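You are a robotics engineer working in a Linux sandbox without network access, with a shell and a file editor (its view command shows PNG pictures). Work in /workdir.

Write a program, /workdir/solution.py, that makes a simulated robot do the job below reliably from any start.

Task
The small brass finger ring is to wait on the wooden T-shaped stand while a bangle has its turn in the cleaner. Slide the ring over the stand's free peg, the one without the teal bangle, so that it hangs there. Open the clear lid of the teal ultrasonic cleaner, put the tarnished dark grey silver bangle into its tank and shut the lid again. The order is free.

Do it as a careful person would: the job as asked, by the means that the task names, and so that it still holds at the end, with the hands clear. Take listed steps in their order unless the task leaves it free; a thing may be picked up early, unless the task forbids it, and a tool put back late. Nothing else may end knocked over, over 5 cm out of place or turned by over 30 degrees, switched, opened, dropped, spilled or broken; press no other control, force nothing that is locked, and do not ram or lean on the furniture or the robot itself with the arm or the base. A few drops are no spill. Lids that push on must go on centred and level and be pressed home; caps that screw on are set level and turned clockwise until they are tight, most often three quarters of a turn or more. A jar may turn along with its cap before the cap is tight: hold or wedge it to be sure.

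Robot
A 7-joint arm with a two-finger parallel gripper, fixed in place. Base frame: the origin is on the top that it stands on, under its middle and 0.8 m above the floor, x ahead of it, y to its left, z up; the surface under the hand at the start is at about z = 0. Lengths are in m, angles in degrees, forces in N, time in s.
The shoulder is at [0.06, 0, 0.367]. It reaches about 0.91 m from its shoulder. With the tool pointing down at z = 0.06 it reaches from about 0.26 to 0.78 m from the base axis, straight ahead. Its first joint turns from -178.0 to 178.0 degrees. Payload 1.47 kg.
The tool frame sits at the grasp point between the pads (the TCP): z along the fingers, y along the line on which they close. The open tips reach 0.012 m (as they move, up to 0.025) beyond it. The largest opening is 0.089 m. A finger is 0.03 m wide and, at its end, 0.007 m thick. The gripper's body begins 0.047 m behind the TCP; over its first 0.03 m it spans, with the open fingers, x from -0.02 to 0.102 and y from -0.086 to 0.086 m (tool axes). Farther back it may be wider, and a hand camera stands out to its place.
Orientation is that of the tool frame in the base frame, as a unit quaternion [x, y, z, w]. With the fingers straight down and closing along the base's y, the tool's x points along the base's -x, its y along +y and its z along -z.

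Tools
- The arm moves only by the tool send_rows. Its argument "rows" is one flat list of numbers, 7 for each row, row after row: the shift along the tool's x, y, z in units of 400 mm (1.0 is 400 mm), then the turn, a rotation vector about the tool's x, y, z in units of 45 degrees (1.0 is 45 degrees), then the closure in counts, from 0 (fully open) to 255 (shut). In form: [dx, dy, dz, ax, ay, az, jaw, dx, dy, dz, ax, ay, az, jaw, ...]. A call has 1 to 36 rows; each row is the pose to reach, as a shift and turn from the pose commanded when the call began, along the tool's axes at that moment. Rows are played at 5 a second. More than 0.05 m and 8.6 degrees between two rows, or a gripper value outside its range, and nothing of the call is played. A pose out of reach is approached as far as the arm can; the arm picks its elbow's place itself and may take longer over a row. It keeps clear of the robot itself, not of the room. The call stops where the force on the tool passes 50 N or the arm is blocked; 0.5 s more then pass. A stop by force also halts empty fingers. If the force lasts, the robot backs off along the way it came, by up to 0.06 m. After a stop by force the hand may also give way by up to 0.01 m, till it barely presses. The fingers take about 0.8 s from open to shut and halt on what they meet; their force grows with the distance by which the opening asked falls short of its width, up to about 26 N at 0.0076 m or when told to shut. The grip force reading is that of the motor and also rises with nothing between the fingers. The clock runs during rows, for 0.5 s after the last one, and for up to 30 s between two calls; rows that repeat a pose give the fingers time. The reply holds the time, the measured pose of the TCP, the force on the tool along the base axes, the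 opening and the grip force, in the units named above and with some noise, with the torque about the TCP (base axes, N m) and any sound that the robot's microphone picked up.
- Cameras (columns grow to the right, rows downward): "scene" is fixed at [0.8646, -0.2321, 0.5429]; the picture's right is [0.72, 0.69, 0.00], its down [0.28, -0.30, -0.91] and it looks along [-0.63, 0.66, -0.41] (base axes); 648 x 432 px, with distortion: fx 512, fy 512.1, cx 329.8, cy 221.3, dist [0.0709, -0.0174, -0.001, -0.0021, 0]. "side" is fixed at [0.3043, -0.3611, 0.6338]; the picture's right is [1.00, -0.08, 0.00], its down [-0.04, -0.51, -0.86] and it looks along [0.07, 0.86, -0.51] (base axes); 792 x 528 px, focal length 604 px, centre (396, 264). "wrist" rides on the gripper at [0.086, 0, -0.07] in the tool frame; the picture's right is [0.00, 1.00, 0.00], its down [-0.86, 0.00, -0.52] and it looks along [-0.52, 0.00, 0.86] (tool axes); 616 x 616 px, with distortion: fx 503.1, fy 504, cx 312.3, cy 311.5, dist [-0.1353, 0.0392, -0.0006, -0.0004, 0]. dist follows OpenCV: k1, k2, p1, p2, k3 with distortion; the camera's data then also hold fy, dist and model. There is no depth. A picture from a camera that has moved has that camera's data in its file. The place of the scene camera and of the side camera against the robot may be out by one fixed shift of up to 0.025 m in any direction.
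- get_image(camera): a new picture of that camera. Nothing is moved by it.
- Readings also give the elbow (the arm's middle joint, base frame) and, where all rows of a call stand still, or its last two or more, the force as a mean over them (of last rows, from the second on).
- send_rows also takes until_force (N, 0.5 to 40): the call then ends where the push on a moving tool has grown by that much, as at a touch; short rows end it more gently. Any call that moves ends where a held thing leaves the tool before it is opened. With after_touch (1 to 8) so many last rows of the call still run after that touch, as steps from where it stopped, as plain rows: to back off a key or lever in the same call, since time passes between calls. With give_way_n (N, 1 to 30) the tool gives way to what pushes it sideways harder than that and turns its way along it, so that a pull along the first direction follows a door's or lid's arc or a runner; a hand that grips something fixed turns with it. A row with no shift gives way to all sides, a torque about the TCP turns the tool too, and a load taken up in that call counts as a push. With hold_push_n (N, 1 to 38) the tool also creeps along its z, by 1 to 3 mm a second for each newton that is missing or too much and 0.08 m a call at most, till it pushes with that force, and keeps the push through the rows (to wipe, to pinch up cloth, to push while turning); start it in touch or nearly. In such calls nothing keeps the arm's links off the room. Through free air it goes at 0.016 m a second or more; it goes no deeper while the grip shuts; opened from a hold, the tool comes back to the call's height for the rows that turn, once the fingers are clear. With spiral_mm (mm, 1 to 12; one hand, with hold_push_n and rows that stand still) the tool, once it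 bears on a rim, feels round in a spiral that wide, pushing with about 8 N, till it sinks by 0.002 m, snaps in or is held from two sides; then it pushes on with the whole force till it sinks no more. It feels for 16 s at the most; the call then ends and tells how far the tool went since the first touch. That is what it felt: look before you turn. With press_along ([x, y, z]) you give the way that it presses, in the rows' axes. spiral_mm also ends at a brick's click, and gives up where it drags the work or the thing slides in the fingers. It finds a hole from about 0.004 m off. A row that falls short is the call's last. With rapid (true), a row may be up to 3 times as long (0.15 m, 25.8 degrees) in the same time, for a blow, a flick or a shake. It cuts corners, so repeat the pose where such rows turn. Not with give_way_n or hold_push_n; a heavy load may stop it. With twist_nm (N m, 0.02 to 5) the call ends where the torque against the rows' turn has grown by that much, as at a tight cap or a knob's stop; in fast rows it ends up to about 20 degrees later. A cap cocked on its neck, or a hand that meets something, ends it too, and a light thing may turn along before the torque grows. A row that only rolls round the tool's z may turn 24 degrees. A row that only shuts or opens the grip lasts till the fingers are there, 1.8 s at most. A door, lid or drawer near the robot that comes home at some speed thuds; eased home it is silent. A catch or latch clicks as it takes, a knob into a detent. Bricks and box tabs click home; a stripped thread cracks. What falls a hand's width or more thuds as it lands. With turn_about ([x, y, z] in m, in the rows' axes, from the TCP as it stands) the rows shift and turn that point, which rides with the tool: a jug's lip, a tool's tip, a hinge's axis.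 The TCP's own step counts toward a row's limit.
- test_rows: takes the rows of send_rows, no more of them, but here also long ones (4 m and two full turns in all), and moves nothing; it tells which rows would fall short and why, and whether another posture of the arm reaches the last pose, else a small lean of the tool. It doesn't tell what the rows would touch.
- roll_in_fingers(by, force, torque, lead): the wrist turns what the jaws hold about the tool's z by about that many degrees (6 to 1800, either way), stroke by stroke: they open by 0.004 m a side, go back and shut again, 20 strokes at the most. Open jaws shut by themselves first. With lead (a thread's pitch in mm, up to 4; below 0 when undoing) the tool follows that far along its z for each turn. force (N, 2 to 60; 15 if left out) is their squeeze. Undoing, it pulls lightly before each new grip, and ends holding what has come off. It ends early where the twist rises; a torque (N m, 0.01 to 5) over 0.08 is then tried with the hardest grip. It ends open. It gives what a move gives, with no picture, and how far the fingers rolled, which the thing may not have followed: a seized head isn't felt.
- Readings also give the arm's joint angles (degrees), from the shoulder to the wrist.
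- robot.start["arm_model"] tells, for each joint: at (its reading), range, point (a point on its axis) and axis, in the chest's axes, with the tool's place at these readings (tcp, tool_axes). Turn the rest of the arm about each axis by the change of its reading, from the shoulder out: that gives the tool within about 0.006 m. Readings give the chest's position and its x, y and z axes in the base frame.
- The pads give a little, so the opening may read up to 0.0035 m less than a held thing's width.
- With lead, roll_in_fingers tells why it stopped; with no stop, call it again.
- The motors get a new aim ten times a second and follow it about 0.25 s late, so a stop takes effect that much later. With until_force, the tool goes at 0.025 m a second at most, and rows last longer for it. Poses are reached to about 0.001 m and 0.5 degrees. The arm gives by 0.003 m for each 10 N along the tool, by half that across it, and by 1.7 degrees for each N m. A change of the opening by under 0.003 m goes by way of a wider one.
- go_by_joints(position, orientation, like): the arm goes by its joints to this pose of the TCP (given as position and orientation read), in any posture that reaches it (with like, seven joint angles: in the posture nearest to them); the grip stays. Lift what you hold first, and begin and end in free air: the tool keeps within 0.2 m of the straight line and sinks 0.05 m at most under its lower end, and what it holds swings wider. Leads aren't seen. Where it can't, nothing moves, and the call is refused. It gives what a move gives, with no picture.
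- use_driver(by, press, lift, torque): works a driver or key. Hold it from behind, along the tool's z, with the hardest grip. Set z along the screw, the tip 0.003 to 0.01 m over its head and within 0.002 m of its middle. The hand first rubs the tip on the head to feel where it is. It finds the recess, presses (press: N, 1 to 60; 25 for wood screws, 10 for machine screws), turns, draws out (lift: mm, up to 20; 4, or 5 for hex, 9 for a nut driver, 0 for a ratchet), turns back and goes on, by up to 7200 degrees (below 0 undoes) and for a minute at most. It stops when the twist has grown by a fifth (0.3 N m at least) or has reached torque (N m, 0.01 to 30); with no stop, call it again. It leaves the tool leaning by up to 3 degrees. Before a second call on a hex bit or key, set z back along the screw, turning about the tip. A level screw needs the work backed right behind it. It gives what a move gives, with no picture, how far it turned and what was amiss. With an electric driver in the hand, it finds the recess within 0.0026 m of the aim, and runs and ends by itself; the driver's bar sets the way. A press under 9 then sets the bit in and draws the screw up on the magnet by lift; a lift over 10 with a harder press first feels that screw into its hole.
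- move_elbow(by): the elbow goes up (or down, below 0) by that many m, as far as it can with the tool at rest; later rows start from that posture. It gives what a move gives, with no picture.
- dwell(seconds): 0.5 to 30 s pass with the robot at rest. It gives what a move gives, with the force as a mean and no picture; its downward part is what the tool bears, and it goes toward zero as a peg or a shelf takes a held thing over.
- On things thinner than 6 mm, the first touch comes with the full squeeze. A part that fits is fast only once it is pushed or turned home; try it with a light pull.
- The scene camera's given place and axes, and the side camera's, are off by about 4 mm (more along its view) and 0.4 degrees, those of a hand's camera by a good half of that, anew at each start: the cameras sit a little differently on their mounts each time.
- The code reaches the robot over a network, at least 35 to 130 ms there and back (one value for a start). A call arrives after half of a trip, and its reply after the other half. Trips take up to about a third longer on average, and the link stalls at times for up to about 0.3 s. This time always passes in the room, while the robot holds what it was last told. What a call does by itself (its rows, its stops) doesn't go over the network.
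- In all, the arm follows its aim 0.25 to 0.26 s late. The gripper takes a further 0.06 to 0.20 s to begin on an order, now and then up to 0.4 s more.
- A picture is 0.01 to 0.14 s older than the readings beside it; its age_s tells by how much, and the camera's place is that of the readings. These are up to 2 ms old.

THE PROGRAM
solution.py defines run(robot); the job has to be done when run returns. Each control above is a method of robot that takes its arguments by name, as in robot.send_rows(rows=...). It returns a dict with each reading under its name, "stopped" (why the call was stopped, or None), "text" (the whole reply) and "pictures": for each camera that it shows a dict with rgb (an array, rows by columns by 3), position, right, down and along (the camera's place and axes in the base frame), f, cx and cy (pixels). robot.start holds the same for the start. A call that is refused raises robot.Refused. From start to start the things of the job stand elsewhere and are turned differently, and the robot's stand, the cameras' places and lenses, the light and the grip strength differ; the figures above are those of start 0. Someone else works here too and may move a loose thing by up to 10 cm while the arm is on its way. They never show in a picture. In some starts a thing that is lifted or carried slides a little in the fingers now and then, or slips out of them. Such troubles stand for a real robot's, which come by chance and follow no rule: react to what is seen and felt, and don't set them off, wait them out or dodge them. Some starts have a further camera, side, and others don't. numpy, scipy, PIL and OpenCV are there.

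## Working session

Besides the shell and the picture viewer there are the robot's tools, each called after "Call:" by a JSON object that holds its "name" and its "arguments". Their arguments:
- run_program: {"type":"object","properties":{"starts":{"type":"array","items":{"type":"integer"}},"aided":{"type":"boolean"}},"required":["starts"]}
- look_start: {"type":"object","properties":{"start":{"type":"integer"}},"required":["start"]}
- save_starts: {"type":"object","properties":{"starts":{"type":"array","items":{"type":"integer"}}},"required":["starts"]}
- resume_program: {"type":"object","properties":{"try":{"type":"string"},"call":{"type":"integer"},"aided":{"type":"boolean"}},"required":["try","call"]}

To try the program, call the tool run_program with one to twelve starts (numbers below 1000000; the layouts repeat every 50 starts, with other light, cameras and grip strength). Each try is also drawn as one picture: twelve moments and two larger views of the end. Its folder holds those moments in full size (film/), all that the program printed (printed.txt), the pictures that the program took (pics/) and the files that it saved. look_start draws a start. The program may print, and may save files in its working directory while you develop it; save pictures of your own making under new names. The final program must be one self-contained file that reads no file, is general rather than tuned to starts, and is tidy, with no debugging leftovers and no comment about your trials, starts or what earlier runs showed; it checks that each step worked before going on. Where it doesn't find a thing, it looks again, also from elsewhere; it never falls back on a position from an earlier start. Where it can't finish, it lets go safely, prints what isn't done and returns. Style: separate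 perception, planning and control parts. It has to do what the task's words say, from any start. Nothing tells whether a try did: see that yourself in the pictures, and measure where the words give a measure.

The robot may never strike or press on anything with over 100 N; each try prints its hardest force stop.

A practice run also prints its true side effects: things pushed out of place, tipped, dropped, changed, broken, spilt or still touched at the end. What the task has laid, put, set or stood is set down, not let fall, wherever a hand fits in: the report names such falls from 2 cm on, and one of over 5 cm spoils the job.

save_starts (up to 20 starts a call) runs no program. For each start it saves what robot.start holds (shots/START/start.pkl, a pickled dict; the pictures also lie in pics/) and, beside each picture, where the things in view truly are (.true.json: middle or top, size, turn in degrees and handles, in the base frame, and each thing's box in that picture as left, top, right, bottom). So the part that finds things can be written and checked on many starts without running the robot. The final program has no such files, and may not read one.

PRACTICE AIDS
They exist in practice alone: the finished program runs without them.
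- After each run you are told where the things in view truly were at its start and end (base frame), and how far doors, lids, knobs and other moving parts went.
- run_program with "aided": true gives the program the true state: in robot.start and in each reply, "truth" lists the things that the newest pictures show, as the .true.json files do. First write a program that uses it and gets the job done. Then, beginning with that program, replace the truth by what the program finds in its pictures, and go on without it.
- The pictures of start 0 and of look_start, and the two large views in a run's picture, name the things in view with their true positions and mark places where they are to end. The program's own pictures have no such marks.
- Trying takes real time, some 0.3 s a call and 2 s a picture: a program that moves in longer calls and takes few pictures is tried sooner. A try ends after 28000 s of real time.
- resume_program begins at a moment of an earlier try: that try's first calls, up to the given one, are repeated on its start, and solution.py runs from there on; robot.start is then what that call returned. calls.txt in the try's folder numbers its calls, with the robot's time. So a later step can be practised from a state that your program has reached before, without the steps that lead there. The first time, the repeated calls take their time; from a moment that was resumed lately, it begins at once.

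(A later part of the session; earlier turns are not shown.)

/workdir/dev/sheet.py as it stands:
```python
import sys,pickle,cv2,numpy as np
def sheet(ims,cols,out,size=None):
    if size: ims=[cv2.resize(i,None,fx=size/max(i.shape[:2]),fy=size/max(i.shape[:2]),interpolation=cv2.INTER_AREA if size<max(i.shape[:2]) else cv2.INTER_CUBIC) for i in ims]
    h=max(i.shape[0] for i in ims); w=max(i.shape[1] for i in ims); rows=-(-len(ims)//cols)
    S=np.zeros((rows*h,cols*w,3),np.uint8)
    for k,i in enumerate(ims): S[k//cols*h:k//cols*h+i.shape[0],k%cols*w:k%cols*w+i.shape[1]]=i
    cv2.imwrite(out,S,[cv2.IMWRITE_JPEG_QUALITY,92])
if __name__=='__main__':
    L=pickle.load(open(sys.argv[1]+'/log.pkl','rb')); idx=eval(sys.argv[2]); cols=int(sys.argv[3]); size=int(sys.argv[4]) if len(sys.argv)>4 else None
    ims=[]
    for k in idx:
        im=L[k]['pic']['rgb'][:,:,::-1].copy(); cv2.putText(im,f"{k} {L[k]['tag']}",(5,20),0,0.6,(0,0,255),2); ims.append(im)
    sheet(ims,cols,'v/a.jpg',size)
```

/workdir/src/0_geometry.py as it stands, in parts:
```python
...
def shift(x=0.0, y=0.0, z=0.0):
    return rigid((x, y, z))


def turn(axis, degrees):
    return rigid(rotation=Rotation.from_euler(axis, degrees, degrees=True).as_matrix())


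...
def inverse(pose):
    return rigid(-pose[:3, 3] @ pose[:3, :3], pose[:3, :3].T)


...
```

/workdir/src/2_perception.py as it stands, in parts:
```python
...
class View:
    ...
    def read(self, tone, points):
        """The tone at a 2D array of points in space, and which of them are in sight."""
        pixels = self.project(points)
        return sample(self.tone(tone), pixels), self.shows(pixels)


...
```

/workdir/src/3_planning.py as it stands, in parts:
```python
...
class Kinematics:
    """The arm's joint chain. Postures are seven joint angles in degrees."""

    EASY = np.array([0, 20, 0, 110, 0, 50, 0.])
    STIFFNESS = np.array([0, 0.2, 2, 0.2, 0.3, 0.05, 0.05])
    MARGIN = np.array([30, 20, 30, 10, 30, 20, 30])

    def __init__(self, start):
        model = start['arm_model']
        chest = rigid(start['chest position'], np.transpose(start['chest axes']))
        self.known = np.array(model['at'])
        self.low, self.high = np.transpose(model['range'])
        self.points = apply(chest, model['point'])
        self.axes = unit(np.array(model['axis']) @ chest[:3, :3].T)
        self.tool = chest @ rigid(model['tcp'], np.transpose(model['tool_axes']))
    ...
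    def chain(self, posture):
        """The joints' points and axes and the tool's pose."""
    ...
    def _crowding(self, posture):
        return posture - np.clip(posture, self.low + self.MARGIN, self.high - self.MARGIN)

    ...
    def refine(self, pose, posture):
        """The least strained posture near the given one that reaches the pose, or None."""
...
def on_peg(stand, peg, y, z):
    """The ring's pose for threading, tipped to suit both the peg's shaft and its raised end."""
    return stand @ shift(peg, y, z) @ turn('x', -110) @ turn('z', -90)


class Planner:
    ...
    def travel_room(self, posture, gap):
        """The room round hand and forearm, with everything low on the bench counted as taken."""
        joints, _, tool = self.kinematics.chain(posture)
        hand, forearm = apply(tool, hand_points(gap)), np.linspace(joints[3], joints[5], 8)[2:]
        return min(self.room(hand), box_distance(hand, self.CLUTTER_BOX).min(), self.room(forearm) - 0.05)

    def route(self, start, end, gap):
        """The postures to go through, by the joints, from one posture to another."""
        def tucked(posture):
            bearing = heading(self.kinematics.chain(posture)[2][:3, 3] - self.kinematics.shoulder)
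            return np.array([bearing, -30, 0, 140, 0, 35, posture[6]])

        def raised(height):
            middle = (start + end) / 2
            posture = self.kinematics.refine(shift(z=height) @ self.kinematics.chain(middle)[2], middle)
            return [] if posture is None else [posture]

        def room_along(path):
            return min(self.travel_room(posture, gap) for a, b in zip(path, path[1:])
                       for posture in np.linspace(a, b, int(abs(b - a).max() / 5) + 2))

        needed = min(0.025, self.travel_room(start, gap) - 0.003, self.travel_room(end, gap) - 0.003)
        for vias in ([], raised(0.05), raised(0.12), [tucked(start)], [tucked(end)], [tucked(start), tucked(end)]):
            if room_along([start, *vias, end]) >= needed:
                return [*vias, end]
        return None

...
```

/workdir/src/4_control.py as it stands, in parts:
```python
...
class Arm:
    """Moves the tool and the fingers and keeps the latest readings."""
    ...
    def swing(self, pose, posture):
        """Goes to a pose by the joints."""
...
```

```bash
cd /workdir && cat src/5_task.py; cat dev/build.sh dev/hook.py dev/lib.py dev/logs.py dev/truth.py dev/p1.py; ls dev runs
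```

```text
# ---------------------------------------------------------------------------------- task

class Job:
    """The steps of the job. Each one checks its result and raises Trouble if it is wrong."""

    def __init__(self, robot):
        self.robot, self.arm, self.world = robot, Arm(robot), World()
        self.kinematics = Kinematics(robot.start)
        self.mount = inverse(self.arm.pose) @ camera_pose(robot.start['pictures']['wrist'])
        self.planner = Planner(self.kinematics, self.world, self.mount)
        self.held = None

    # Getting about and looking

    def look(self):
        picture = self.arm.picture()
        return View(picture, self.arm.pose, self.mount, self.arm.gap)

    def travel(self, options):
        """Goes to the first of the (pose, posture) options that has a clear route."""
        for pose, posture in options:
            route = self.planner.route(self.arm.posture, posture, round(self.arm.gap, 3))
            if route is None:
                continue
            print('    travel', fmt(pose), posture.round(), 'vias', len(route) - 1)  # DEV
            try:
                for via in route[:-1]:
                    self.arm.swing(self.kinematics.chain(via)[2], via)
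                return self.arm.swing(pose, posture)
            except self.robot.Refused:
                continue
        raise Trouble('there is no clear way to where the hand has to go')

    def go_to(self, *choices):
        self.travel(self.planner.ranked(choices, self.arm.posture, round(self.arm.gap, 3)))

    def look_at(self, target, distance, direction=(0, 0, 1)):
        self.go_to(*self.planner.viewpoints(target, distance, direction))
        return self.look()

    def survey(self):
        """Yields one high view of the bench after another."""
        for pose in self.planner.survey_poses(self.arm.pose):
            self.go_to((pose, 0))
            yield self.look()

    def calibrate(self):
        self.arm.grip(WIDE_OPEN)
        for view in self.survey():
            mount, support = calibrate_mount([view], self.mount)
            print('mount', fmt(inverse(self.mount) @ mount), support)  # DEV
            if support > 0.55:
                self.mount = self.planner.mount = mount
                return
        raise Trouble('the fingers do not show in the hand camera')

    def find_fixtures(self):
        """Looks over the bench until cleaner and stand are found, noting hoops on the way."""
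        views = []
        for view in self.survey():
            views.append(view)
            for hoop, sightings in self.world.sightings.items():
                sightings += find_hoops(view, hoop, view.pose[:2, 3], 0.45)
            if len(views) > 1:
                cleaner, stand = find_cleaner(views), find_stand(views)
                if cleaner is not None and stand is not None:
                    self.world.cleaner, self.world.stand = cleaner, stand
                    return
        raise Trouble('the cleaner or the stand is not in sight')

    def look_at_cleaner(self):
        """A near view of the cleaner, by which its pose is brought up to date."""
        for _ in range(2):
            cleaner = self.world.cleaner
            view = self.look_at(apply(cleaner, [0, -0.03, 0.08]), 0.26, cleaner[:3, :3] @ [0, -0.3, 1])
            fit = refit_cleaner([view], cleaner)
            print('  cleaner', fmt(fit.pose), fit.support, fit.count)  # DEV
            if fit.support > 0.55:
                self.world.cleaner = fit.pose
                return view
            self.find_fixtures()
        raise Trouble('the cleaner does not show clearly')

    # Taking and setting down

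    def locate(self, hoop):
        """The hoop's place, confirmed from close by, and the free space round it."""
        def leads():
            yield from self.world.sightings[hoop][:3]
            for view in self.survey():
                yield from find_hoops(view, hoop, view.pose[:2, 3], 0.45)

        for lead in leads():
            above = self.look_at(lead[:3, 3], 0.3)
            for place in find_hoops(above, hoop, lead[:2, 3], 0.2)[:1]:
                aside = self.look_at(place[:3, 3], 0.3, self.world.cleaner[:3, :3] @ [0, -0.5, 1])
                self.world.sightings[hoop] = [place]
                return place, FreeSpace([above, aside], hoop, place)
        raise Trouble(f'the {hoop.name} is not in sight')

    def grasp(self, hoop, place, grasp):
        """Comes down on the hoop, looking again on the way, closes on it and lifts it."""
        arm = self.arm
        arm.grip(grasp.opening)
        hover = self.planner.hover(tool_at(place, grasp), grasp.opening)
        self.travel([(hover, posture) for posture in self.planner.descent(tool_at(place, grasp), grasp.opening)[:1]])
        try:
            for height in (0.05, 0.01):
                pose = shift(z=height) @ tool_at(place, grasp)
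                if arm.feel(pose, 5):
                    raise Trouble(f'the hand met something above the {hoop.name}')
                seen = find_hoops(self.look(), hoop, place[:2, 3], 0.07)
                if not seen or separation(seen[0], place)[0] > 0.01:
                    raise Trouble(f'the {hoop.name} has been moved')
                place = seen[0]
            pose = tool_at(place, grasp)
            arm.trim(shift(z=0.01) @ pose)
            arm.feel(shift(z=-0.008) @ pose, 3, step=0.002)
            growth = fingertip(grasp.width) - fingertip(grasp.opening)
            print('    touch', (1000 * (arm.pose - pose)[:3, 3]).round(1), 'growth', growth)  # DEV
            if abs(arm.pose[2, 3] + growth - pose[2, 3]) > 0.003:
                raise Trouble(f'the fingertips did not land on the table beside the {hoop.name}')
            if growth > 0.0015:
                arm.move(shift(z=growth - 0.0012) @ arm.pose)
            arm.grip(max(grasp.width - 0.0095, 0))
            print('    gripped', arm.gap, (1000 * (arm.pose - pose)[:3, 3]).round(1))  # DEV
            if not self.holds(grasp):
                arm.grip(grasp.opening)
                raise Trouble(f'the fingers missed the {hoop.name}')
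            self.held = hoop, grasp
            arm.move(shift(z=0.01) @ pose, step=0.004)
        finally:
            arm.move(hover)
        self.check_hold()

    def holds(self, grasp):
        return abs(self.arm.gap - grasp.width) < 0.0025

    def check_hold(self):
        hoop, grasp = self.held
        if not self.holds(grasp):
            self.held = None
            raise Trouble(f'the {hoop.name} slipped out of the fingers')

    def set_down(self, place):
        hoop, grasp = self.held
        pose = tool_at(place, grasp)
        hover = self.planner.hover(pose, grasp.opening)
        self.travel([(hover, posture) for posture in self.planner.descent(pose, grasp.opening)[:1]])
        self.arm.feel(shift(z=-0.008) @ pose, 3)
        self.arm.grip(grasp.opening)
        self.held = None
        self.world.sightings[hoop] = [place]
        self.arm.move(hover)

    def pick(self, hoop):
        """Ends with the hoop held level across its middle; an awkward one is first moved nearer."""
        while self.held is None:
            place, space = self.locate(hoop)
            grasp = self.planner.grasp(hoop, place, space, [])
            self.grasp(hoop, place, grasp)
            if not grasp.square:
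                self.set_down(self.planner.handy_spot(hoop, place, grasp, space))

    def measure_hold(self, view):
        self.check_hold()
        hoop, grasp = self.held
        hold = held_pose(view, hoop, grasp.hold)
        if hold is None:
            raise Trouble(f'the {hoop.name} does not show between the fingers')
        return hold

    # The lid

    def swing_lid(self, end):
        arm, world = self.arm, self.world
        swing, start = self.planner.lid_swing(), world.lid
        arm.grip(0.024)
        self.go_to((self.planner_hover_lid(swing, start), 0))
        arm.move(swing.at(start, 0.04))
        arm.trim(swing.at(start, 0.04), 0.001)
        try:
            if arm.feel(swing.at(start), 6):
                raise Trouble('the fingers met something beside the tab')
            arm.trim(swing.at(start), 0.001)
            arm.grip(0.012)
            self.look()  # DEV
            try:
                arm.move(*swing.arc(start, end))
            finally:
                world.lid = swing.angle_of(arm.pose)
            print('    lid at', world.lid, arm.posture, (1000 * (arm.pose - arm.aim)[:3, 3]).round(1))  # DEV
            self.look()  # DEV
        finally:
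            arm.grip(0.024)
            angle = swing.angle_of(arm.pose)
            arm.move(swing.at(angle, 0.04), self.planner_hover_lid(swing, angle), step=0.01)
        arm.grip(WIDE_OPEN)

    def planner_hover_lid(self, swing, angle):
        pose = swing.at(angle, 0.06)
        return shift(z=max(0, 0.14 - apply(pose, hand_points(0.024))[:, 2].min())) @ pose

    def open_lid(self):
        self.look_at_cleaner()
        self.swing_lid(LID_OPEN)
        if lid_is_shut(self.look_at_cleaner(), self.world.cleaner):
            self.world.lid = 0.0
            raise Trouble('the lid is still shut')

    def shut_lid(self):
        self.swing_lid(0)
        if not lid_is_shut(self.look_at_cleaner(), self.world.cleaner):
            raise Trouble('the lid is not shut')

    # The bangle

    def load_bangle(self):
        arm = self.arm
        self.pick(BANGLE)
        hold = self.measure_hold(self.look())
        floor = self.world.cleaner @ shift(z=TANK_FLOOR + BANGLE.wire) @ turn('z', -90) @ DOWN
        pose = floor @ shift(*-hold[:3, 3])
        above = shift(z=0.1) @ pose
        outside = above @ shift(0.08)
        self.go_to((outside, 0))
        try:
            arm.move(above)
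            self.measure_hold(self.look())
            arm.trim(above, 0.001)
            arm.feel(shift(z=-0.008) @ pose, 4)
            print('    tank touch', (1000 * (arm.pose - pose)[:3, 3]).round(1))  # DEV
            self.check_hold()
            if arm.pose[2, 3] - pose[2, 3] > 0.012:
                raise Trouble('the bangle did not reach the floor of the tank')
            arm.grip(0.076)
            self.held = None
        finally:
            arm.move(above, outside, step=0.015)
        arm.grip(WIDE_OPEN)
        view = self.look_at_cleaner()
        print(hoop_peaks(view, BANGLE, floor[:2, 3], 0.08, floor[2, 3]))

    # The ring

    def hang_ring(self):
        arm, world = self.arm, self.world
        self.pick(RING)
        hold = self.held[1].hold
        self.go_to((on_peg(world.stand, 0, -0.16, 0.27) @ inverse(hold), 0))
        views = [self.look()]
        world.stand = refit_stand(views, world.stand).pose
        print('  stand', fmt(world.stand))
        peg = free_peg(views, world.stand)
        away = on_peg(world.stand, peg, -0.12, 0.25) @ inverse(hold)
        for x, y, z in ((0.03, -0.09, 0.23), (-0.02, -0.075, 0.245), (0, -0.055, 0.224)):
            arm.move(on_peg(world.stand, peg + x, y, z) @ inverse(hold), step=0.01)
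            views.append(self.look())
            self.measure_hold(views[-1])
            for vs in (views[-1:], views[1:]):
                fit = refit_stand(vs, world.stand)
                print('  stand', fmt(fit.pose), 'peg tip', (apply(fit.pose, PEG[2] + [peg, 0, 0]) * 1000).round(1), fit.support, fit.count)
        world.stand = fit.pose
        hold = shift(*self.measure_hold(views[-1])[:3, 3])
        path = [on_peg(world.stand, peg, y, z) @ inverse(hold) for y, z in
                ((-0.046, 0.2215), (-0.0375, 0.218), (-0.0292, 0.213), (-0.01, 0.212), (-0.01, 0.2095))]
        arm.move(path[0], step=0.003)
        arm.trim(path[0])
        self.look()
        arm.move(*path[1:3], step=0.002)
        arm.trim(path[2], 0.0012)
        self.look()
        arm.move(*path[3:], step=0.002)
        arm.trim(path[4], 0.002)
        view = self.look()
        self.measure_hold(view)
        fit = refit_stand([view], world.stand)
        print('  stand', fmt(fit.pose), 'peg tip', (apply(fit.pose, PEG[2] + [peg, 0, 0]) * 1000).round(1), fit.support, fit.count)
        arm.grip(0.04)
        self.held = None
        self.look()
        arm.move(on_peg(world.stand, peg, -0.055, 0.2095) @ inverse(hold), step=0.005)
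        self.look()
        arm.move(away)
        self.look()


def run(robot):
    job = Job(robot)
    for step in (job.calibrate, job.find_fixtures, job.open_lid, job.load_bangle, job.shut_lid, job.hang_ring):
        print('==', step.__name__)
        step()
#!/bin/bash
# dev build: sources + logging wrapper
cd /workdir
cat src/[0-5]_*.py > solution.py
cat >> solution.py <<'P'


def fmt(P): return f"{np.round(P[:3,3]*1000,1)} {np.round(Rotation.from_matrix(P[:3,:3]).as_euler('xyz',degrees=True),1)}"
np.set_printoptions(suppress=True, linewidth=200)
P
[ -n "$1" ] && cat "$1" >> solution.py
cat dev/hook.py >> solution.py
python -m py_compile solution.py


# ---- development wrapper: logs every call and reply
import pickle as _pickle, traceback as _tb
class _Proxy:
    def __init__(s, robot):
        s._r = robot; s.start = robot.start; s.Refused = robot.Refused; s.calls = []
    def __getattr__(s, name):
        def call(**kw):
            try: out = getattr(s._r, name)(**kw)
            except s._r.Refused as e:
                s.calls.append((name, kw, ('refused', str(e)))); print('   [refused]', name, str(e)[:200]); raise
            keep = dict(out)
            keep['pictures'] = {c: dict(p, rgb=cv2.imencode('.png', p['rgb'])[1]) for c, p in out.get('pictures', {}).items()}
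            s.calls.append((name, kw, keep))
            if out.get('stopped') and 'as much as was asked' not in out['stopped']: print('   [stop]', len(s.calls), name, out['stopped'][:150])
            return out
        return call
_run = run
def run(robot):
    p = _Proxy(robot)
    try: _run(p)
    except Exception: print(_tb.format_exc()[-700:])
    _pickle.dump(dict(start=robot.start, calls=p.calls), open('log.pkl', 'wb'))
import sys,glob,time; sys.path.insert(0,'/workdir/dev')
from logs import *
for _f in sorted(glob.glob('/workdir/src/[0-4]_*.py')): exec(compile(open(_f).read(),_f,'exec'))
np.set_printoptions(precision=4,suppress=True,linewidth=170)
NOM=rigid([0.086,0,-0.07],Rotation.from_matrix(np.array([[0,1,0],[-0.856,0,-0.517],[-0.517,0,0.856]]).T).as_matrix())
def tool(o): return rigid(o['position'],Rotation.from_quat(o['orientation']).as_matrix())
def draw(v,shapes,pose,im=None,scale=1,col=(255,0,255)):
    if im is None: im=cv2.resize(v.rgb[:,:,::-1],None,fx=scale,fy=scale,interpolation=cv2.INTER_CUBIC)
    for s in shapes:
        p,_=s.outline(inverse(pose)@v.pose)
        for u in (v.project(apply(pose,p))+.5)*scale-.5:
            if abs(u).max()<1e4: cv2.circle(im,tuple(np.round(u*16).astype(int)),10,col,-1,cv2.LINE_AA,4)
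    return im
def fmt(P): return f"{np.round(P[:3,3]*1000,1)} {np.round(Rotation.from_matrix(P[:3,:3]).as_euler('xyz',degrees=True),2)}"
def views(d):
    L=load(d); P=pics(L); m0=inverse(tool(L['start']))@camera_pose(L['start']['pictures']['wrist'])
    m,s=calibrate_mount([View(P[0][1],tool(P[0][2]),m0,P[0][2]['finger_gap'])],m0)
    return [View(p,tool(o),m,o['finger_gap']) for k,p,o in P]
def crop(v,shapes,pose,half,size=600,edges=None,tone=None):
    u=v.project(pose[:3,3]); sc=size/(2*half); M=np.array([[sc,0,size/2-sc*u[0]],[0,sc,size/2-sc*u[1]]])
    im=cv2.warpAffine(v.rgb[:,:,::-1],M,(size,size),flags=cv2.INTER_CUBIC)
    for s in shapes:
        p,_=s.outline(inverse(pose)@v.pose)
        for q in v.project(apply(pose,p))@M[:,:2].T+M[:,2]: cv2.circle(im,tuple(np.round(q*16).astype(int)),20,(255,0,255),-1,cv2.LINE_AA,4)
        if edges:
            for q in find_edges(v,s,pose,edges,0.015,tone)[1]@M[:,:2].T+M[:,2]: cv2.circle(im,tuple(np.round(q*16).astype(int)),20,(0,255,0),-1,cv2.LINE_AA,4)
    return im
import pickle,cv2,numpy as np,glob,sys
sys.path.insert(0,'/workdir/dev')
from sheet import sheet
from truth import truth
def load(d):
    L=pickle.load(open(d+'/log.pkl','rb'))
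    for n,kw,o in L['calls']:
        if isinstance(o,dict):
            for p in o.get('pictures',{}).values(): p['rgb']=cv2.imdecode(p['rgb'],1)
    return L
def pics(L):
    last=L['start']; out=[]
    for k,(n,kw,o) in enumerate(L['calls']):
        if not isinstance(o,dict): continue
        if n=='get_image': out.append((k+1,o['pictures'][kw['camera']],last))
        elif 'position' in o: last=o
    return out
if __name__=='__main__':
    ims=[]
    for d in sorted(glob.glob('/workdir/runs/'+sys.argv[1])):
        P=pics(load(d))
        for i in (range(len(P)) if sys.argv[2]=='all' else eval(sys.argv[2])):
            im=P[i][1]['rgb'][:,:,::-1].copy(); cv2.putText(im,f"{d.split('start')[-1]}:{i} c{P[i][0]}",(5,25),0,0.8,(0,0,255),2); ims.append(im)
    sheet(ims,int(sys.argv[3]),'/workdir/v/a.jpg',int(sys.argv[4]))
import pickle,numpy as np,json,glob
def truth(i):
    T={}
    for f in glob.glob(f'/workdir/shots/{i%50}/pics/*.true.json'):
        for t in json.load(open(f))['things']: T[t['name']]=t
    L=T["cleaner's lid"]; x=-np.array(L['axis'][:2]); R=np.array([x,[-x[1],x[0]]]).T
    c=np.array(L['pivot'][:2])-R[:,1]*0.064
    return dict(c=c,R=R,yaw=np.degrees(np.arctan2(x[1],x[0])),ring=np.array(T['grimy brass ring']['centre']),bangle=np.array(T['grimy silver bangle']['centre']),stand=c+R@[-0.17,0.08],all=T)
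def run(robot):
    a=Arm(robot); a.opening=0.0145
    S=pickle_start
    K=Kinematics(S); print(a.posture, 'arm_model' in robot.start)
    hold=shift(z=0.023); st=shift(0.39,0.44,0.002)@turn('y',1.43)
    for y,z in ((-0.16,0.27),(-0.12,0.25),(-0.09,0.23)):
        P=on_peg(st,0,y,z)@inverse(hold); q=K.solve(P)
        path=[K.chain(p)[2][:3,3] for p in np.linspace(a.posture,q,9)]
        print(q.round(),np.round(path,3).tolist())
        r=robot.test_rows(rows=np.r_[untwist(inverse(a.aim)@P)/a.ROW_UNITS,200].tolist()); print(r['text'][:600])
        try: a.swing(P,q); print('ok',a.posture); break
        except robot.Refused as e: print(e)
pickle_start={'arm_model': {'at': [73.51, -33.5, -36.06, 120.88, -18.98, 87.41, -136.87], 'range': [[-175.0, 175.0], [-116.0, 118.0], [-175.0, 175.0], [-3.0, 181.0], [-175.0, 175.0], [-95.0, 178.0], [-175.0, 175.0]], 'point': [[0.06, 0.0, 0.0], [0.06, 0.0, 0.0], [0.0141, -0.1551, 0.2444], [0.0538, -0.1299, 0.2678], [0.3231, 0.0879, 0.3256], [0.3231, 0.0879, 0.3256], [0.3786, 0.1398, 0.2286]], 'axis': [[0.0, 0.0, 1.0], [-0.9589, 0.2839, 0.0], [-0.1567, -0.5292, 0.8339], [-0.6358, 0.7001, 0.3249], [0.7291, 0.683, -0.0451], [-0.6837, 0.7298, 0.0], [0.0, 0.0001, -1.0]], 'slides': [False, False, False, False, False, False, False], 'tcp': [0.3786, 0.1399, 0.0788], 'tool_axes': [[-1.0, 0.0001, 0.0], [0.0001, 1.0, 0.0001], [0.0, 0.0001, -1.0]]}, 'chest position': [-0.0001, 0.0001, 0.367], 'chest axes': [[1.0, 0.0, 0.0], [0.0, 1.0, 0.0], [0.0, 0.0, 1.0]]}
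dev:
ba.py
base.py
build.sh
e1.py
e2.py
e3.py
e4.py
hook.py
kin.py
lib.py
logs.py
m_finger.py
m_stand.py
mount0.npy
mount1.npy
p1.py
s1.py
sheet.py
t1.py
t2.py
t3.py
t4.py
t_kin.py
truth.py
vis.py

runs:
003_start0
004_start0
005_start0
006_start0
007_start2
007_start21
007_start30
007_start6
008_start0
009_start0
010_start0
```

```bash
cd /workdir && cat runs/010_start0/printed.txt; tail -30 runs/009_start0/printed.txt; tail -8 runs/009_start0/calls.txt | cut -c1-300; ls runs/009_start0 runs/009_start0/film
```

```text
[ 35.5   3.4   0.2 143.6  -0.4  33.   96.3] True
[   9.   -2.   -0.  148.   85.   69. -142.] [[0.383, 0.232, 0.165], [0.369, 0.215, 0.162], [0.355, 0.208, 0.163], [0.343, 0.21, 0.168], [0.337, 0.219, 0.179], [0.339, 0.232, 0.196], [0.349, 0.245, 0.219], [0.369, 0.255, 0.247], [0.397, 0.258, 0.28]]
every row is in reach
   [refused] go_by_joints it found no way there; nothing moved
it found no way there; nothing moved
[  8.  32.  -2. 133. -89. -70.  17.] [[0.383, 0.232, 0.165], [0.442, 0.236, 0.168], [0.486, 0.25, 0.177], [0.511, 0.269, 0.187], [0.517, 0.29, 0.199], [0.505, 0.307, 0.21], [0.478, 0.317, 0.223], [0.44, 0.315, 0.239], [0.396, 0.298, 0.26]]
every row is in reach
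   [refused] go_by_joints it found no way there; nothing moved
it found no way there; nothing moved
[ 13.  36.  -2. 132. -83. -69.  14.] [[0.383, 0.232, 0.165], [0.439, 0.24, 0.165], [0.481, 0.257, 0.17], [0.505, 0.279, 0.177], [0.51, 0.304, 0.186], [0.499, 0.325, 0.195], [0.473, 0.339, 0.206], [0.437, 0.341, 0.22], [0.396, 0.328, 0.24]]
every row is in reach
   [refused] go_by_joints it found no way there; nothing moved
it found no way there; nothing moved
== hang_ring
    travel [403.3 200.5 196.9] [-180.   -31.1  125.7] [  16.    6.    1.  134.   36.   56. -134.] vias 0
    ring [0.3834 0.2313 0.002 ] strength 0.60 support 0.97 96 [0.121 0.061] mismatch 0.11
    travel [374.5 151.8 183.9] [179.9   3.9 -99.6] [ 24.  -9.   0. 154.   6.  33. 119.] vias 0
    grasp (300, 0, 0.0325, 0.024, True) cost 0.10
    travel [383.4 231.3 164.6] [180.   0. -60.] [ 36.   3.  -0. 144.   0.  33.  96.] vias 0
    ring [0.3843 0.232  0.002 ] strength 0.81 support 0.90 96 [0.139 0.065] mismatch 0.23
    ring [0.3839 0.2319 0.002 ] strength 0.45 support 0.72 96 [0.136 0.066] mismatch 0.19
      trim [1.  0.6 0.3] 0.1
      trim [-0.2 -0.4  0.1] 0.1
    touch [-0.7  0.1 -0.3] growth 0.00039805575730307574
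    gripped 0.0239 [-0.5  0.2  0.1]
    travel [397.4 256.9 275.9] [-175.1  -71.2   85.5] [   8.   -1.   -0.  148.   86.   70. -144.] vias 0
   [refused] go_by_joints it found no way there; nothing moved
221, in run
    try: _run(p)
         ~~~~^^^
  File "solution.py", line 1195, in run
    step()
    ~~~~^^
  File "solution.py", line 1153, in hang_ring
    self.go_to((on_peg(world.stand, 0, -0.16, 0.27) @ inverse(hold), 0))
    ~~~~~~~~~~^^^^^^^^^^^^^^^^^^^^^^^^^^^^^^^^^^^^^^^^^^^^^^^^^^^^^^^^^^
  File "solution.py", line 938, in go_to
    self.travel(self.planner.ranked(choices, self.arm.posture, round(self.arm.gap, 3)))
    ~~~~~~~~~~~^^^^^^^^^^^^^^^^^^^^^^^^^^^^^^^^^^^^^^^^^^^^^^^^^^^^^^^^^^^^^^^^^^^^^^^^
  File "solution.py", line 935, in travel
    raise Trouble('there is no clear way to where the hand has to go')
<run_path>.Trouble: there is no clear way to where the hand has to go

96 201.6 s send_rows
97 202.7 s dwell
98 202.7 s get_image
99 204.1 s send_rows
100 206.2 s send_rows
101 207.8 s send_rows
102 209.3 s send_rows
103 211.7 s send_rows
runs/009_start0:
calls.txt
film
film.png
log.pkl
pics
printed.txt
solution.py

runs/009_start0/film:
00_0s.png
01_11s.png
02_33s.png
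03_47s.png
04_66s.png
05_81s.png
06_96s.png
07_110s.png
08_131s.png
09_151s.png
10_198s.png
11_212s.png
```

View /workdir/start0/pics/000_scene.png

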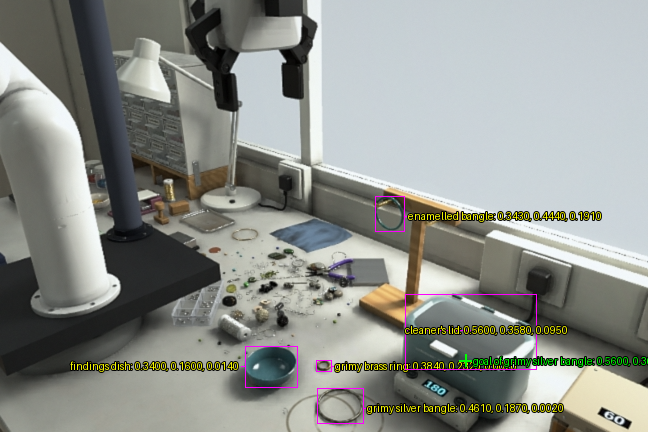

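```bash
cd /workdir && cat > dev/p2.py <<'E'
def run(robot):
    a=Arm(robot); a.opening=0.0145
    K=Kinematics(robot.start)
    hold=shift(z=0.023); st=shift(0.39,0.44,0.002)@turn('y',1.43)
    P=on_peg(st,0,-0.14,0.26)@inverse(hold); q=K.refine(P,np.array([22,26,2,121,98,60,-145.]))
    print(q.round())
    q0=a.posture.copy()
    for t in (0.2,0.4,0.55,0.7,0.85,1.0):
        qq=q0+(q-q0)*t; T=K.chain(qq)[2]
        try: a.swing(T,qq); print(t,'ok',a.posture,'tilt',np.degrees(np.arccos(-T[2,2])).round(),a.gap)
        except robot.Refused as e: print(t,'refused','tilt',np.degrees(np.arccos(-T[2,2])).round())
E
dev/build.sh dev/p2.py
```

```text
(no output)
```

Call:
{"name": "resume_program", "arguments": {"try": "009_start0", "call": 103}}

```text
start 0: the program ran to its end; ended at 220 s after 6 calls; force stops 0; side effects: grimy ring is still touched; picture: runs/011_start0/film.png
truly, at the start (base frame, m): grimy brass ring middle [0.384, 0.232, 0.002], turned 72.0 degrees; right peg of the stand top [0.447, 0.43, 0.215], turned 0.0 degrees; cleaner's lid middle [0.56, 0.358, 0.095], turned to -0.0 degrees (shut 0.0, open 100.0); grimy silver bangle middle [0.461, 0.187, 0.002], turned -96.0 degrees; cleaner's tank top [0.56, 0.36, 0.035], turned 0.0 degrees; enamelled bangle middle [0.343, 0.444, 0.191], turned 0.0 degrees; findings dish middle [0.34, 0.16, 0.014], turned 0.0 degrees; ear wire middle [0.411, 0.125, 0.001], turned 64.0 degrees
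truly, at the end (base frame, m): grimy brass ring middle [0.397, 0.3, 0.263], turned -163.0 degrees; right peg of the stand top [0.447, 0.43, 0.215], turned 0.0 degrees; cleaner's lid middle [0.56, 0.358, 0.095], turned to -0.0 degrees (shut 0.0, open 100.0); grimy silver bangle middle [0.56, 0.358, 0.038], turned 159.0 degrees; cleaner's tank top [0.56, 0.36, 0.035], turned 0.0 degrees; enamelled bangle middle [0.343, 0.444, 0.191], turned 0.0 degrees; display stand middle [0.393, 0.44, 0.114], turned 0.0 degrees; cleaner's time key middle [0.52, 0.28, 0.035], slid to -0.0 (shut 0.0, open 0.002); findings dish middle [0.34, 0.16, 0.014], turned 0.0 degrees; ultrasonic cleaner middle [0.56, 0.341, 0.046], turned 0.0 degrees; beaded ball middle [0.254, 0.26, 0.011], turned 32.0 degrees; cleaner's start key middle [0.6, 0.28, 0.035], slid to -0.0 (shut 0.0, open 0.002); frosted round bead middle [0.231, 0.276, 0.007], turned 0.0 degrees; small wooden bead middle [0.256, 0.359, 0.002], turned 0.0 degrees; crystal drop earring middle [0.234, 0.3, 0.004], turned 29.0 degrees; coconut disc bead middle [0.252, 0.354, 0.002], turned 0.0 degrees
truly, parts that move: cleaner's lid turns from 0 (shut) to 100 (open) degrees: -0 at the start, -0 to -0 on the way, -0 at the end; cleaner's time key slides from 0 (shut) to 2 (open) mm: -0 at the start, -0 to -0 on the way, -0 at the end; cleaner's start key slides from 0 (shut) to 2 (open) mm: -0 at the start, -0 to -0 on the way, -0 at the end
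[  13.    0.    0.  147.   89.   67. -144.]
0.2 ok [ 30.3   2.7   0.7 144.4  17.8  39.7  48.2] tilt 12.0 0.0241
0.4 ok [ 26.9   2.   -0.2 145.3  35.7  46.1   0.2] tilt 26.0 0.0241
0.55 ok [ 24.1   1.6  -1.  145.8  48.9  51.4 -35.6] tilt 37.0 0.0241
0.7 ok [ 21.7   1.3  -2.1 146.1  62.3  56.7 -71.9] tilt 48.0 0.0241
0.85 ok [  19.6    0.5   -3.4  146.9   75.8   61.6 -107.7] tilt 59.0 0.0241
1.0 ok [  17.6    0.1   -4.7  147.3   89.1   66.5 -143.3] tilt 70.0 0.0241
```

```bash
cd /workdir && python dev/logs.py "009_*" all 6 300 && python -c "
import cv2; print(cv2.imread('v/a.jpg').shape)"
```

```text
(1200, 1800, 3)
```

View /workdir/v/a.jpg

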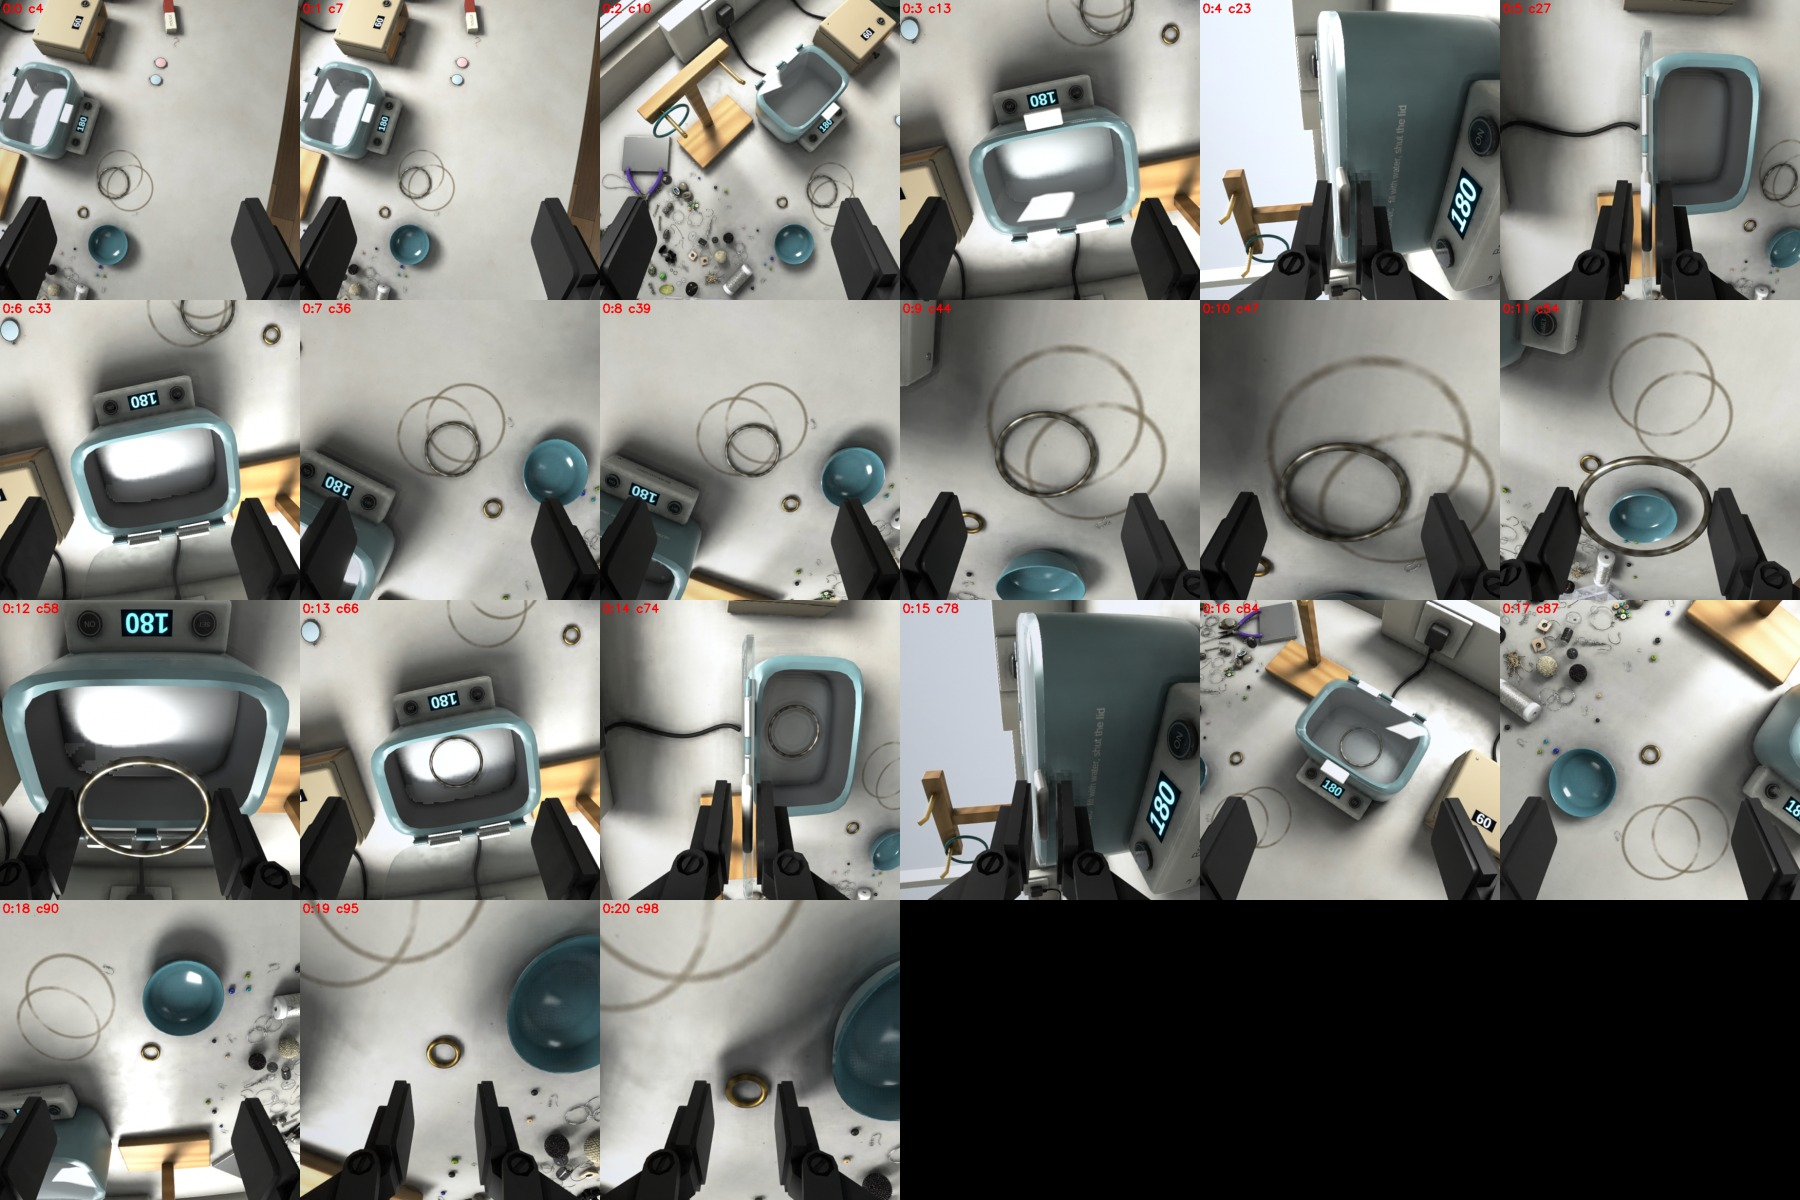

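```bash
cd /workdir && python - <<'E'
import re
p='src/3_planning.py'; s=open(p).read()
s=s.replace("""    MARGIN = np.array([30, 20, 30, 10, 30, 20, 30])
""","""    MARGINS = np.array([[30, 20, 30, 10, 30, 100, 30], [30, 20, 30, 10, 30, 20, 30]])
""")
s=s.replace("np.clip(posture, self.low + self.MARGIN, self.high - self.MARGIN)","np.clip(posture, self.low + self.MARGINS[0], self.high - self.MARGINS[1])")
s=s.replace('''        def room_along(path):
            return min(self.travel_room(posture, gap) for a, b in zip(path, path[1:])
                       for posture in np.linspace(a, b, int(abs(b - a).max() / 5) + 2))
''','''        def divided(path, step):
            return [posture for a, b in zip(path, path[1:])
                    for posture in np.linspace(a, b, int(abs(b - a).max() / step) + 2)[1:]]
''')
s=s.replace('''            if room_along([start, *vias, end]) >= needed:
                return [*vias, end]
''','''            if all(self.travel_room(posture, gap) >= needed for posture in divided([start, *vias, end], 5)):
                return divided([start, *vias, end], 60)
''')
open(p,'w').write(s)
E
dev/build.sh
```

```text
(no output)
```

Call:
{"name": "run_program", "arguments": {"starts": [0]}}

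```text
start 0: the program ran to its end; ended at 261 s after 160 calls; force stops 0; side effects: none; picture: runs/012_start0/film.png
truly, at the start (base frame, m): grimy brass ring middle [0.384, 0.232, 0.002], turned 72.0 degrees; right peg of the stand top [0.447, 0.43, 0.215], turned 0.0 degrees; cleaner's lid middle [0.56, 0.358, 0.095], turned to -0.0 degrees (shut 0.0, open 100.0); grimy silver bangle middle [0.461, 0.187, 0.002], turned -96.0 degrees; cleaner's tank top [0.56, 0.36, 0.035], turned 0.0 degrees; enamelled bangle middle [0.343, 0.444, 0.191], turned 0.0 degrees; findings dish middle [0.34, 0.16, 0.014], turned 0.0 degrees; ear wire middle [0.411, 0.125, 0.001], turned 64.0 degrees
truly, at the end (base frame, m): grimy brass ring middle [0.447, 0.433, 0.208], turned -177.0 degrees; right peg of the stand top [0.447, 0.43, 0.215], turned 0.0 degrees; cleaner's lid middle [0.56, 0.358, 0.095], turned to -0.0 degrees (shut 0.0, open 100.0); grimy silver bangle middle [0.562, 0.362, 0.038], turned 159.0 degrees; cleaner's tank top [0.56, 0.36, 0.035], turned 0.0 degrees; enamelled bangle middle [0.343, 0.444, 0.191], turned 0.0 degrees; cleaner's time key middle [0.52, 0.28, 0.035], slid to -0.0 (shut 0.0, open 0.002); display stand middle [0.393, 0.44, 0.114], turned 0.0 degrees; ultrasonic cleaner middle [0.56, 0.341, 0.046], turned 0.0 degrees; cleaner's start key middle [0.6, 0.28, 0.035], slid to -0.0 (shut 0.0, open 0.002); findings dish middle [0.34, 0.16, 0.014], turned 0.0 degrees; small wooden bead middle [0.295, 0.392, 0.002], turned -152.0 degrees; beaded ball middle [0.254, 0.26, 0.011], turned 32.0 degrees; ear wire middle [0.289, 0.407, 0.001], turned -129.0 degrees; small wooden bead middle [0.256, 0.359, 0.002], turned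 0.0 degrees; coconut disc bead middle [0.252, 0.354, 0.002], turned 0.0 degrees
truly, parts that move: cleaner's lid turns from 0 (shut) to 100 (open) degrees: -0 at the start, -0 to 97 on the way, -0 at the end; cleaner's time key slides from 0 (shut) to 2 (open) mm: -0 at the start, -0 to -0 on the way, -0 at the end; cleaner's start key slides from 0 (shut) to 2 (open) mm: -0 at the start, -0 to -0 on the way, -0 at the end; earring hook turns from -100 (shut) to 100 (open) degrees: -0 at the start, -0 to -0 on the way, -0 at the end; UV lamp's start key slides from 0 (shut) to 2 (open) mm: -0 at the start, -0 to -0 on the way, -0 at the end; UV lamp's drawer slides from 0 (shut) to 85 (open) mm: 0 at the start, 0 to 0 on the way, 0 at the end

      trim [ 0.2 -0.9  0.1] 0.21
    lid at 1.2249014617374558 [-33.5  67.7  45.  105.5  56.7  47.1 -58.3] [ 0.3 -2.   2.9]
    travel [617.4 236.2 290.7] [-179.9  -49.1  123.2] [   4.   46.    5.   65.   40.   94. -122.] vias 1
  cleaner [559.1 359.3  -0.7] [ 0.  -0.  -0.2] 0.7916666666666666 240
    tab [ 0.1  0.4 -0.1] [-0.  0.  0.] support 0.76 42
== hang_ring
    travel [403.2 199.9 196.9] [-180.   -31.1  125.7] [  15.    6.    1.  134.   36.   56. -134.] vias 1
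    ring [0.383  0.2314 0.002 ] strength 0.61 support 0.98 96 [0.12  0.061] mismatch 0.11
    travel [374.2 151.9 183.9] [179.9   3.9 -99.5] [ 24.  -9.   0. 154.   6.  33. 119.] vias 4
    grasp (300, 0, 0.0325, 0.024, True) cost 0.10
    travel [383.  231.4 164.6] [180.   0. -60.] [ 36.   3.  -0. 144.   0.  33.  96.] vias 0
    ring [0.3843 0.232  0.002 ] strength 0.82 support 0.90 96 [0.136 0.063] mismatch 0.21
    ring [0.384 0.232 0.002] strength 0.40 support 0.85 96 [0.135 0.065] mismatch 0.18
      trim [ 0.3 -0.8  0.4] 0.15
      trim [-0.3 -0.2 -0.7] 0.15
      trim [0.6 0.5 0.2] 0.15
      trim [-0.9  0.4  0.7] 0.55
    touch [ 1.1 -0.2 -0.2] growth 0.00039805575730307574
    gripped 0.0239 [ 0.4 -1.   0.1]
    travel [397.3 258.1 275.8] [-175.2  -71.    85.6] [   9.   -1.   -0.  148.   86.   70. -144.] vias 3
  stand [388.9 440.4   1.1] [-0.1  1.7  0.1]
    teal 0.93 0.00
    held ring [-0.7  0.  23.2] [ 0.  -0.1 -0. ] support 0.88 84 gap 0.0239
  stand [388.6 441.3   0.8] [-0.2  1.6  0.2] peg tip [446.6 404.7 217.4] 0.8271276595744681 376
  stand [388.6 441.3   0.8] [-0.2  1.6  0.2] peg tip [446.6 404.7 217.4] 0.8271276595744681 376
    held ring [-0.7  0.1 23.2] [ 0.1 -0.7 -0. ] support 0.79 84 gap 0.0239
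  stand [389.2 445.7   0.6] [1.4 1.6 0.3] peg tip [447.5 403.2 216.1] 0.7393483709273183 399
  stand [389.2 440.8   1.5] [0.1 1.6 0.3] peg tip [447.6 403.2 217.9] 0.8072916666666666 768
    held ring [-0.6  0.  23.2] [ 0.1 -0.4 -0. ] support 0.81 84 gap 0.0239
  stand [389.1 441.    1. ] [-0.   1.7  0.3] peg tip [447.5 404.  217.5] 0.7493188010899182 367
  stand [389.2 440.9   1.4] [0.1 1.6 0.3] peg tip [447.6 403.4 217.8] 0.7829525483304042 1138
    held ring [-0.6  0.  23.2] [ 0.1 -0.4 -0. ] support 0.81 84 gap 0.0239
      trim [-0.  -0.5 -0.5] 0.19
      trim [ 0.   0.  -0.6] 0.19
      trim [ 0.  -0.1  0. ] 0.19
    held ring [-0.8  0.  23.1] [ 0. -1. -0.] support 0.71 84 gap 0.0239
  stand [389.  440.7   1. ] [0.  1.8 0.3] peg tip [447.9 403.4 217.3] 0.6236933797909407 287
```

```bash
cd /workdir && python dev/logs.py "012_*" "range(-9,0)" 3 520
```

```text
(no output)
```

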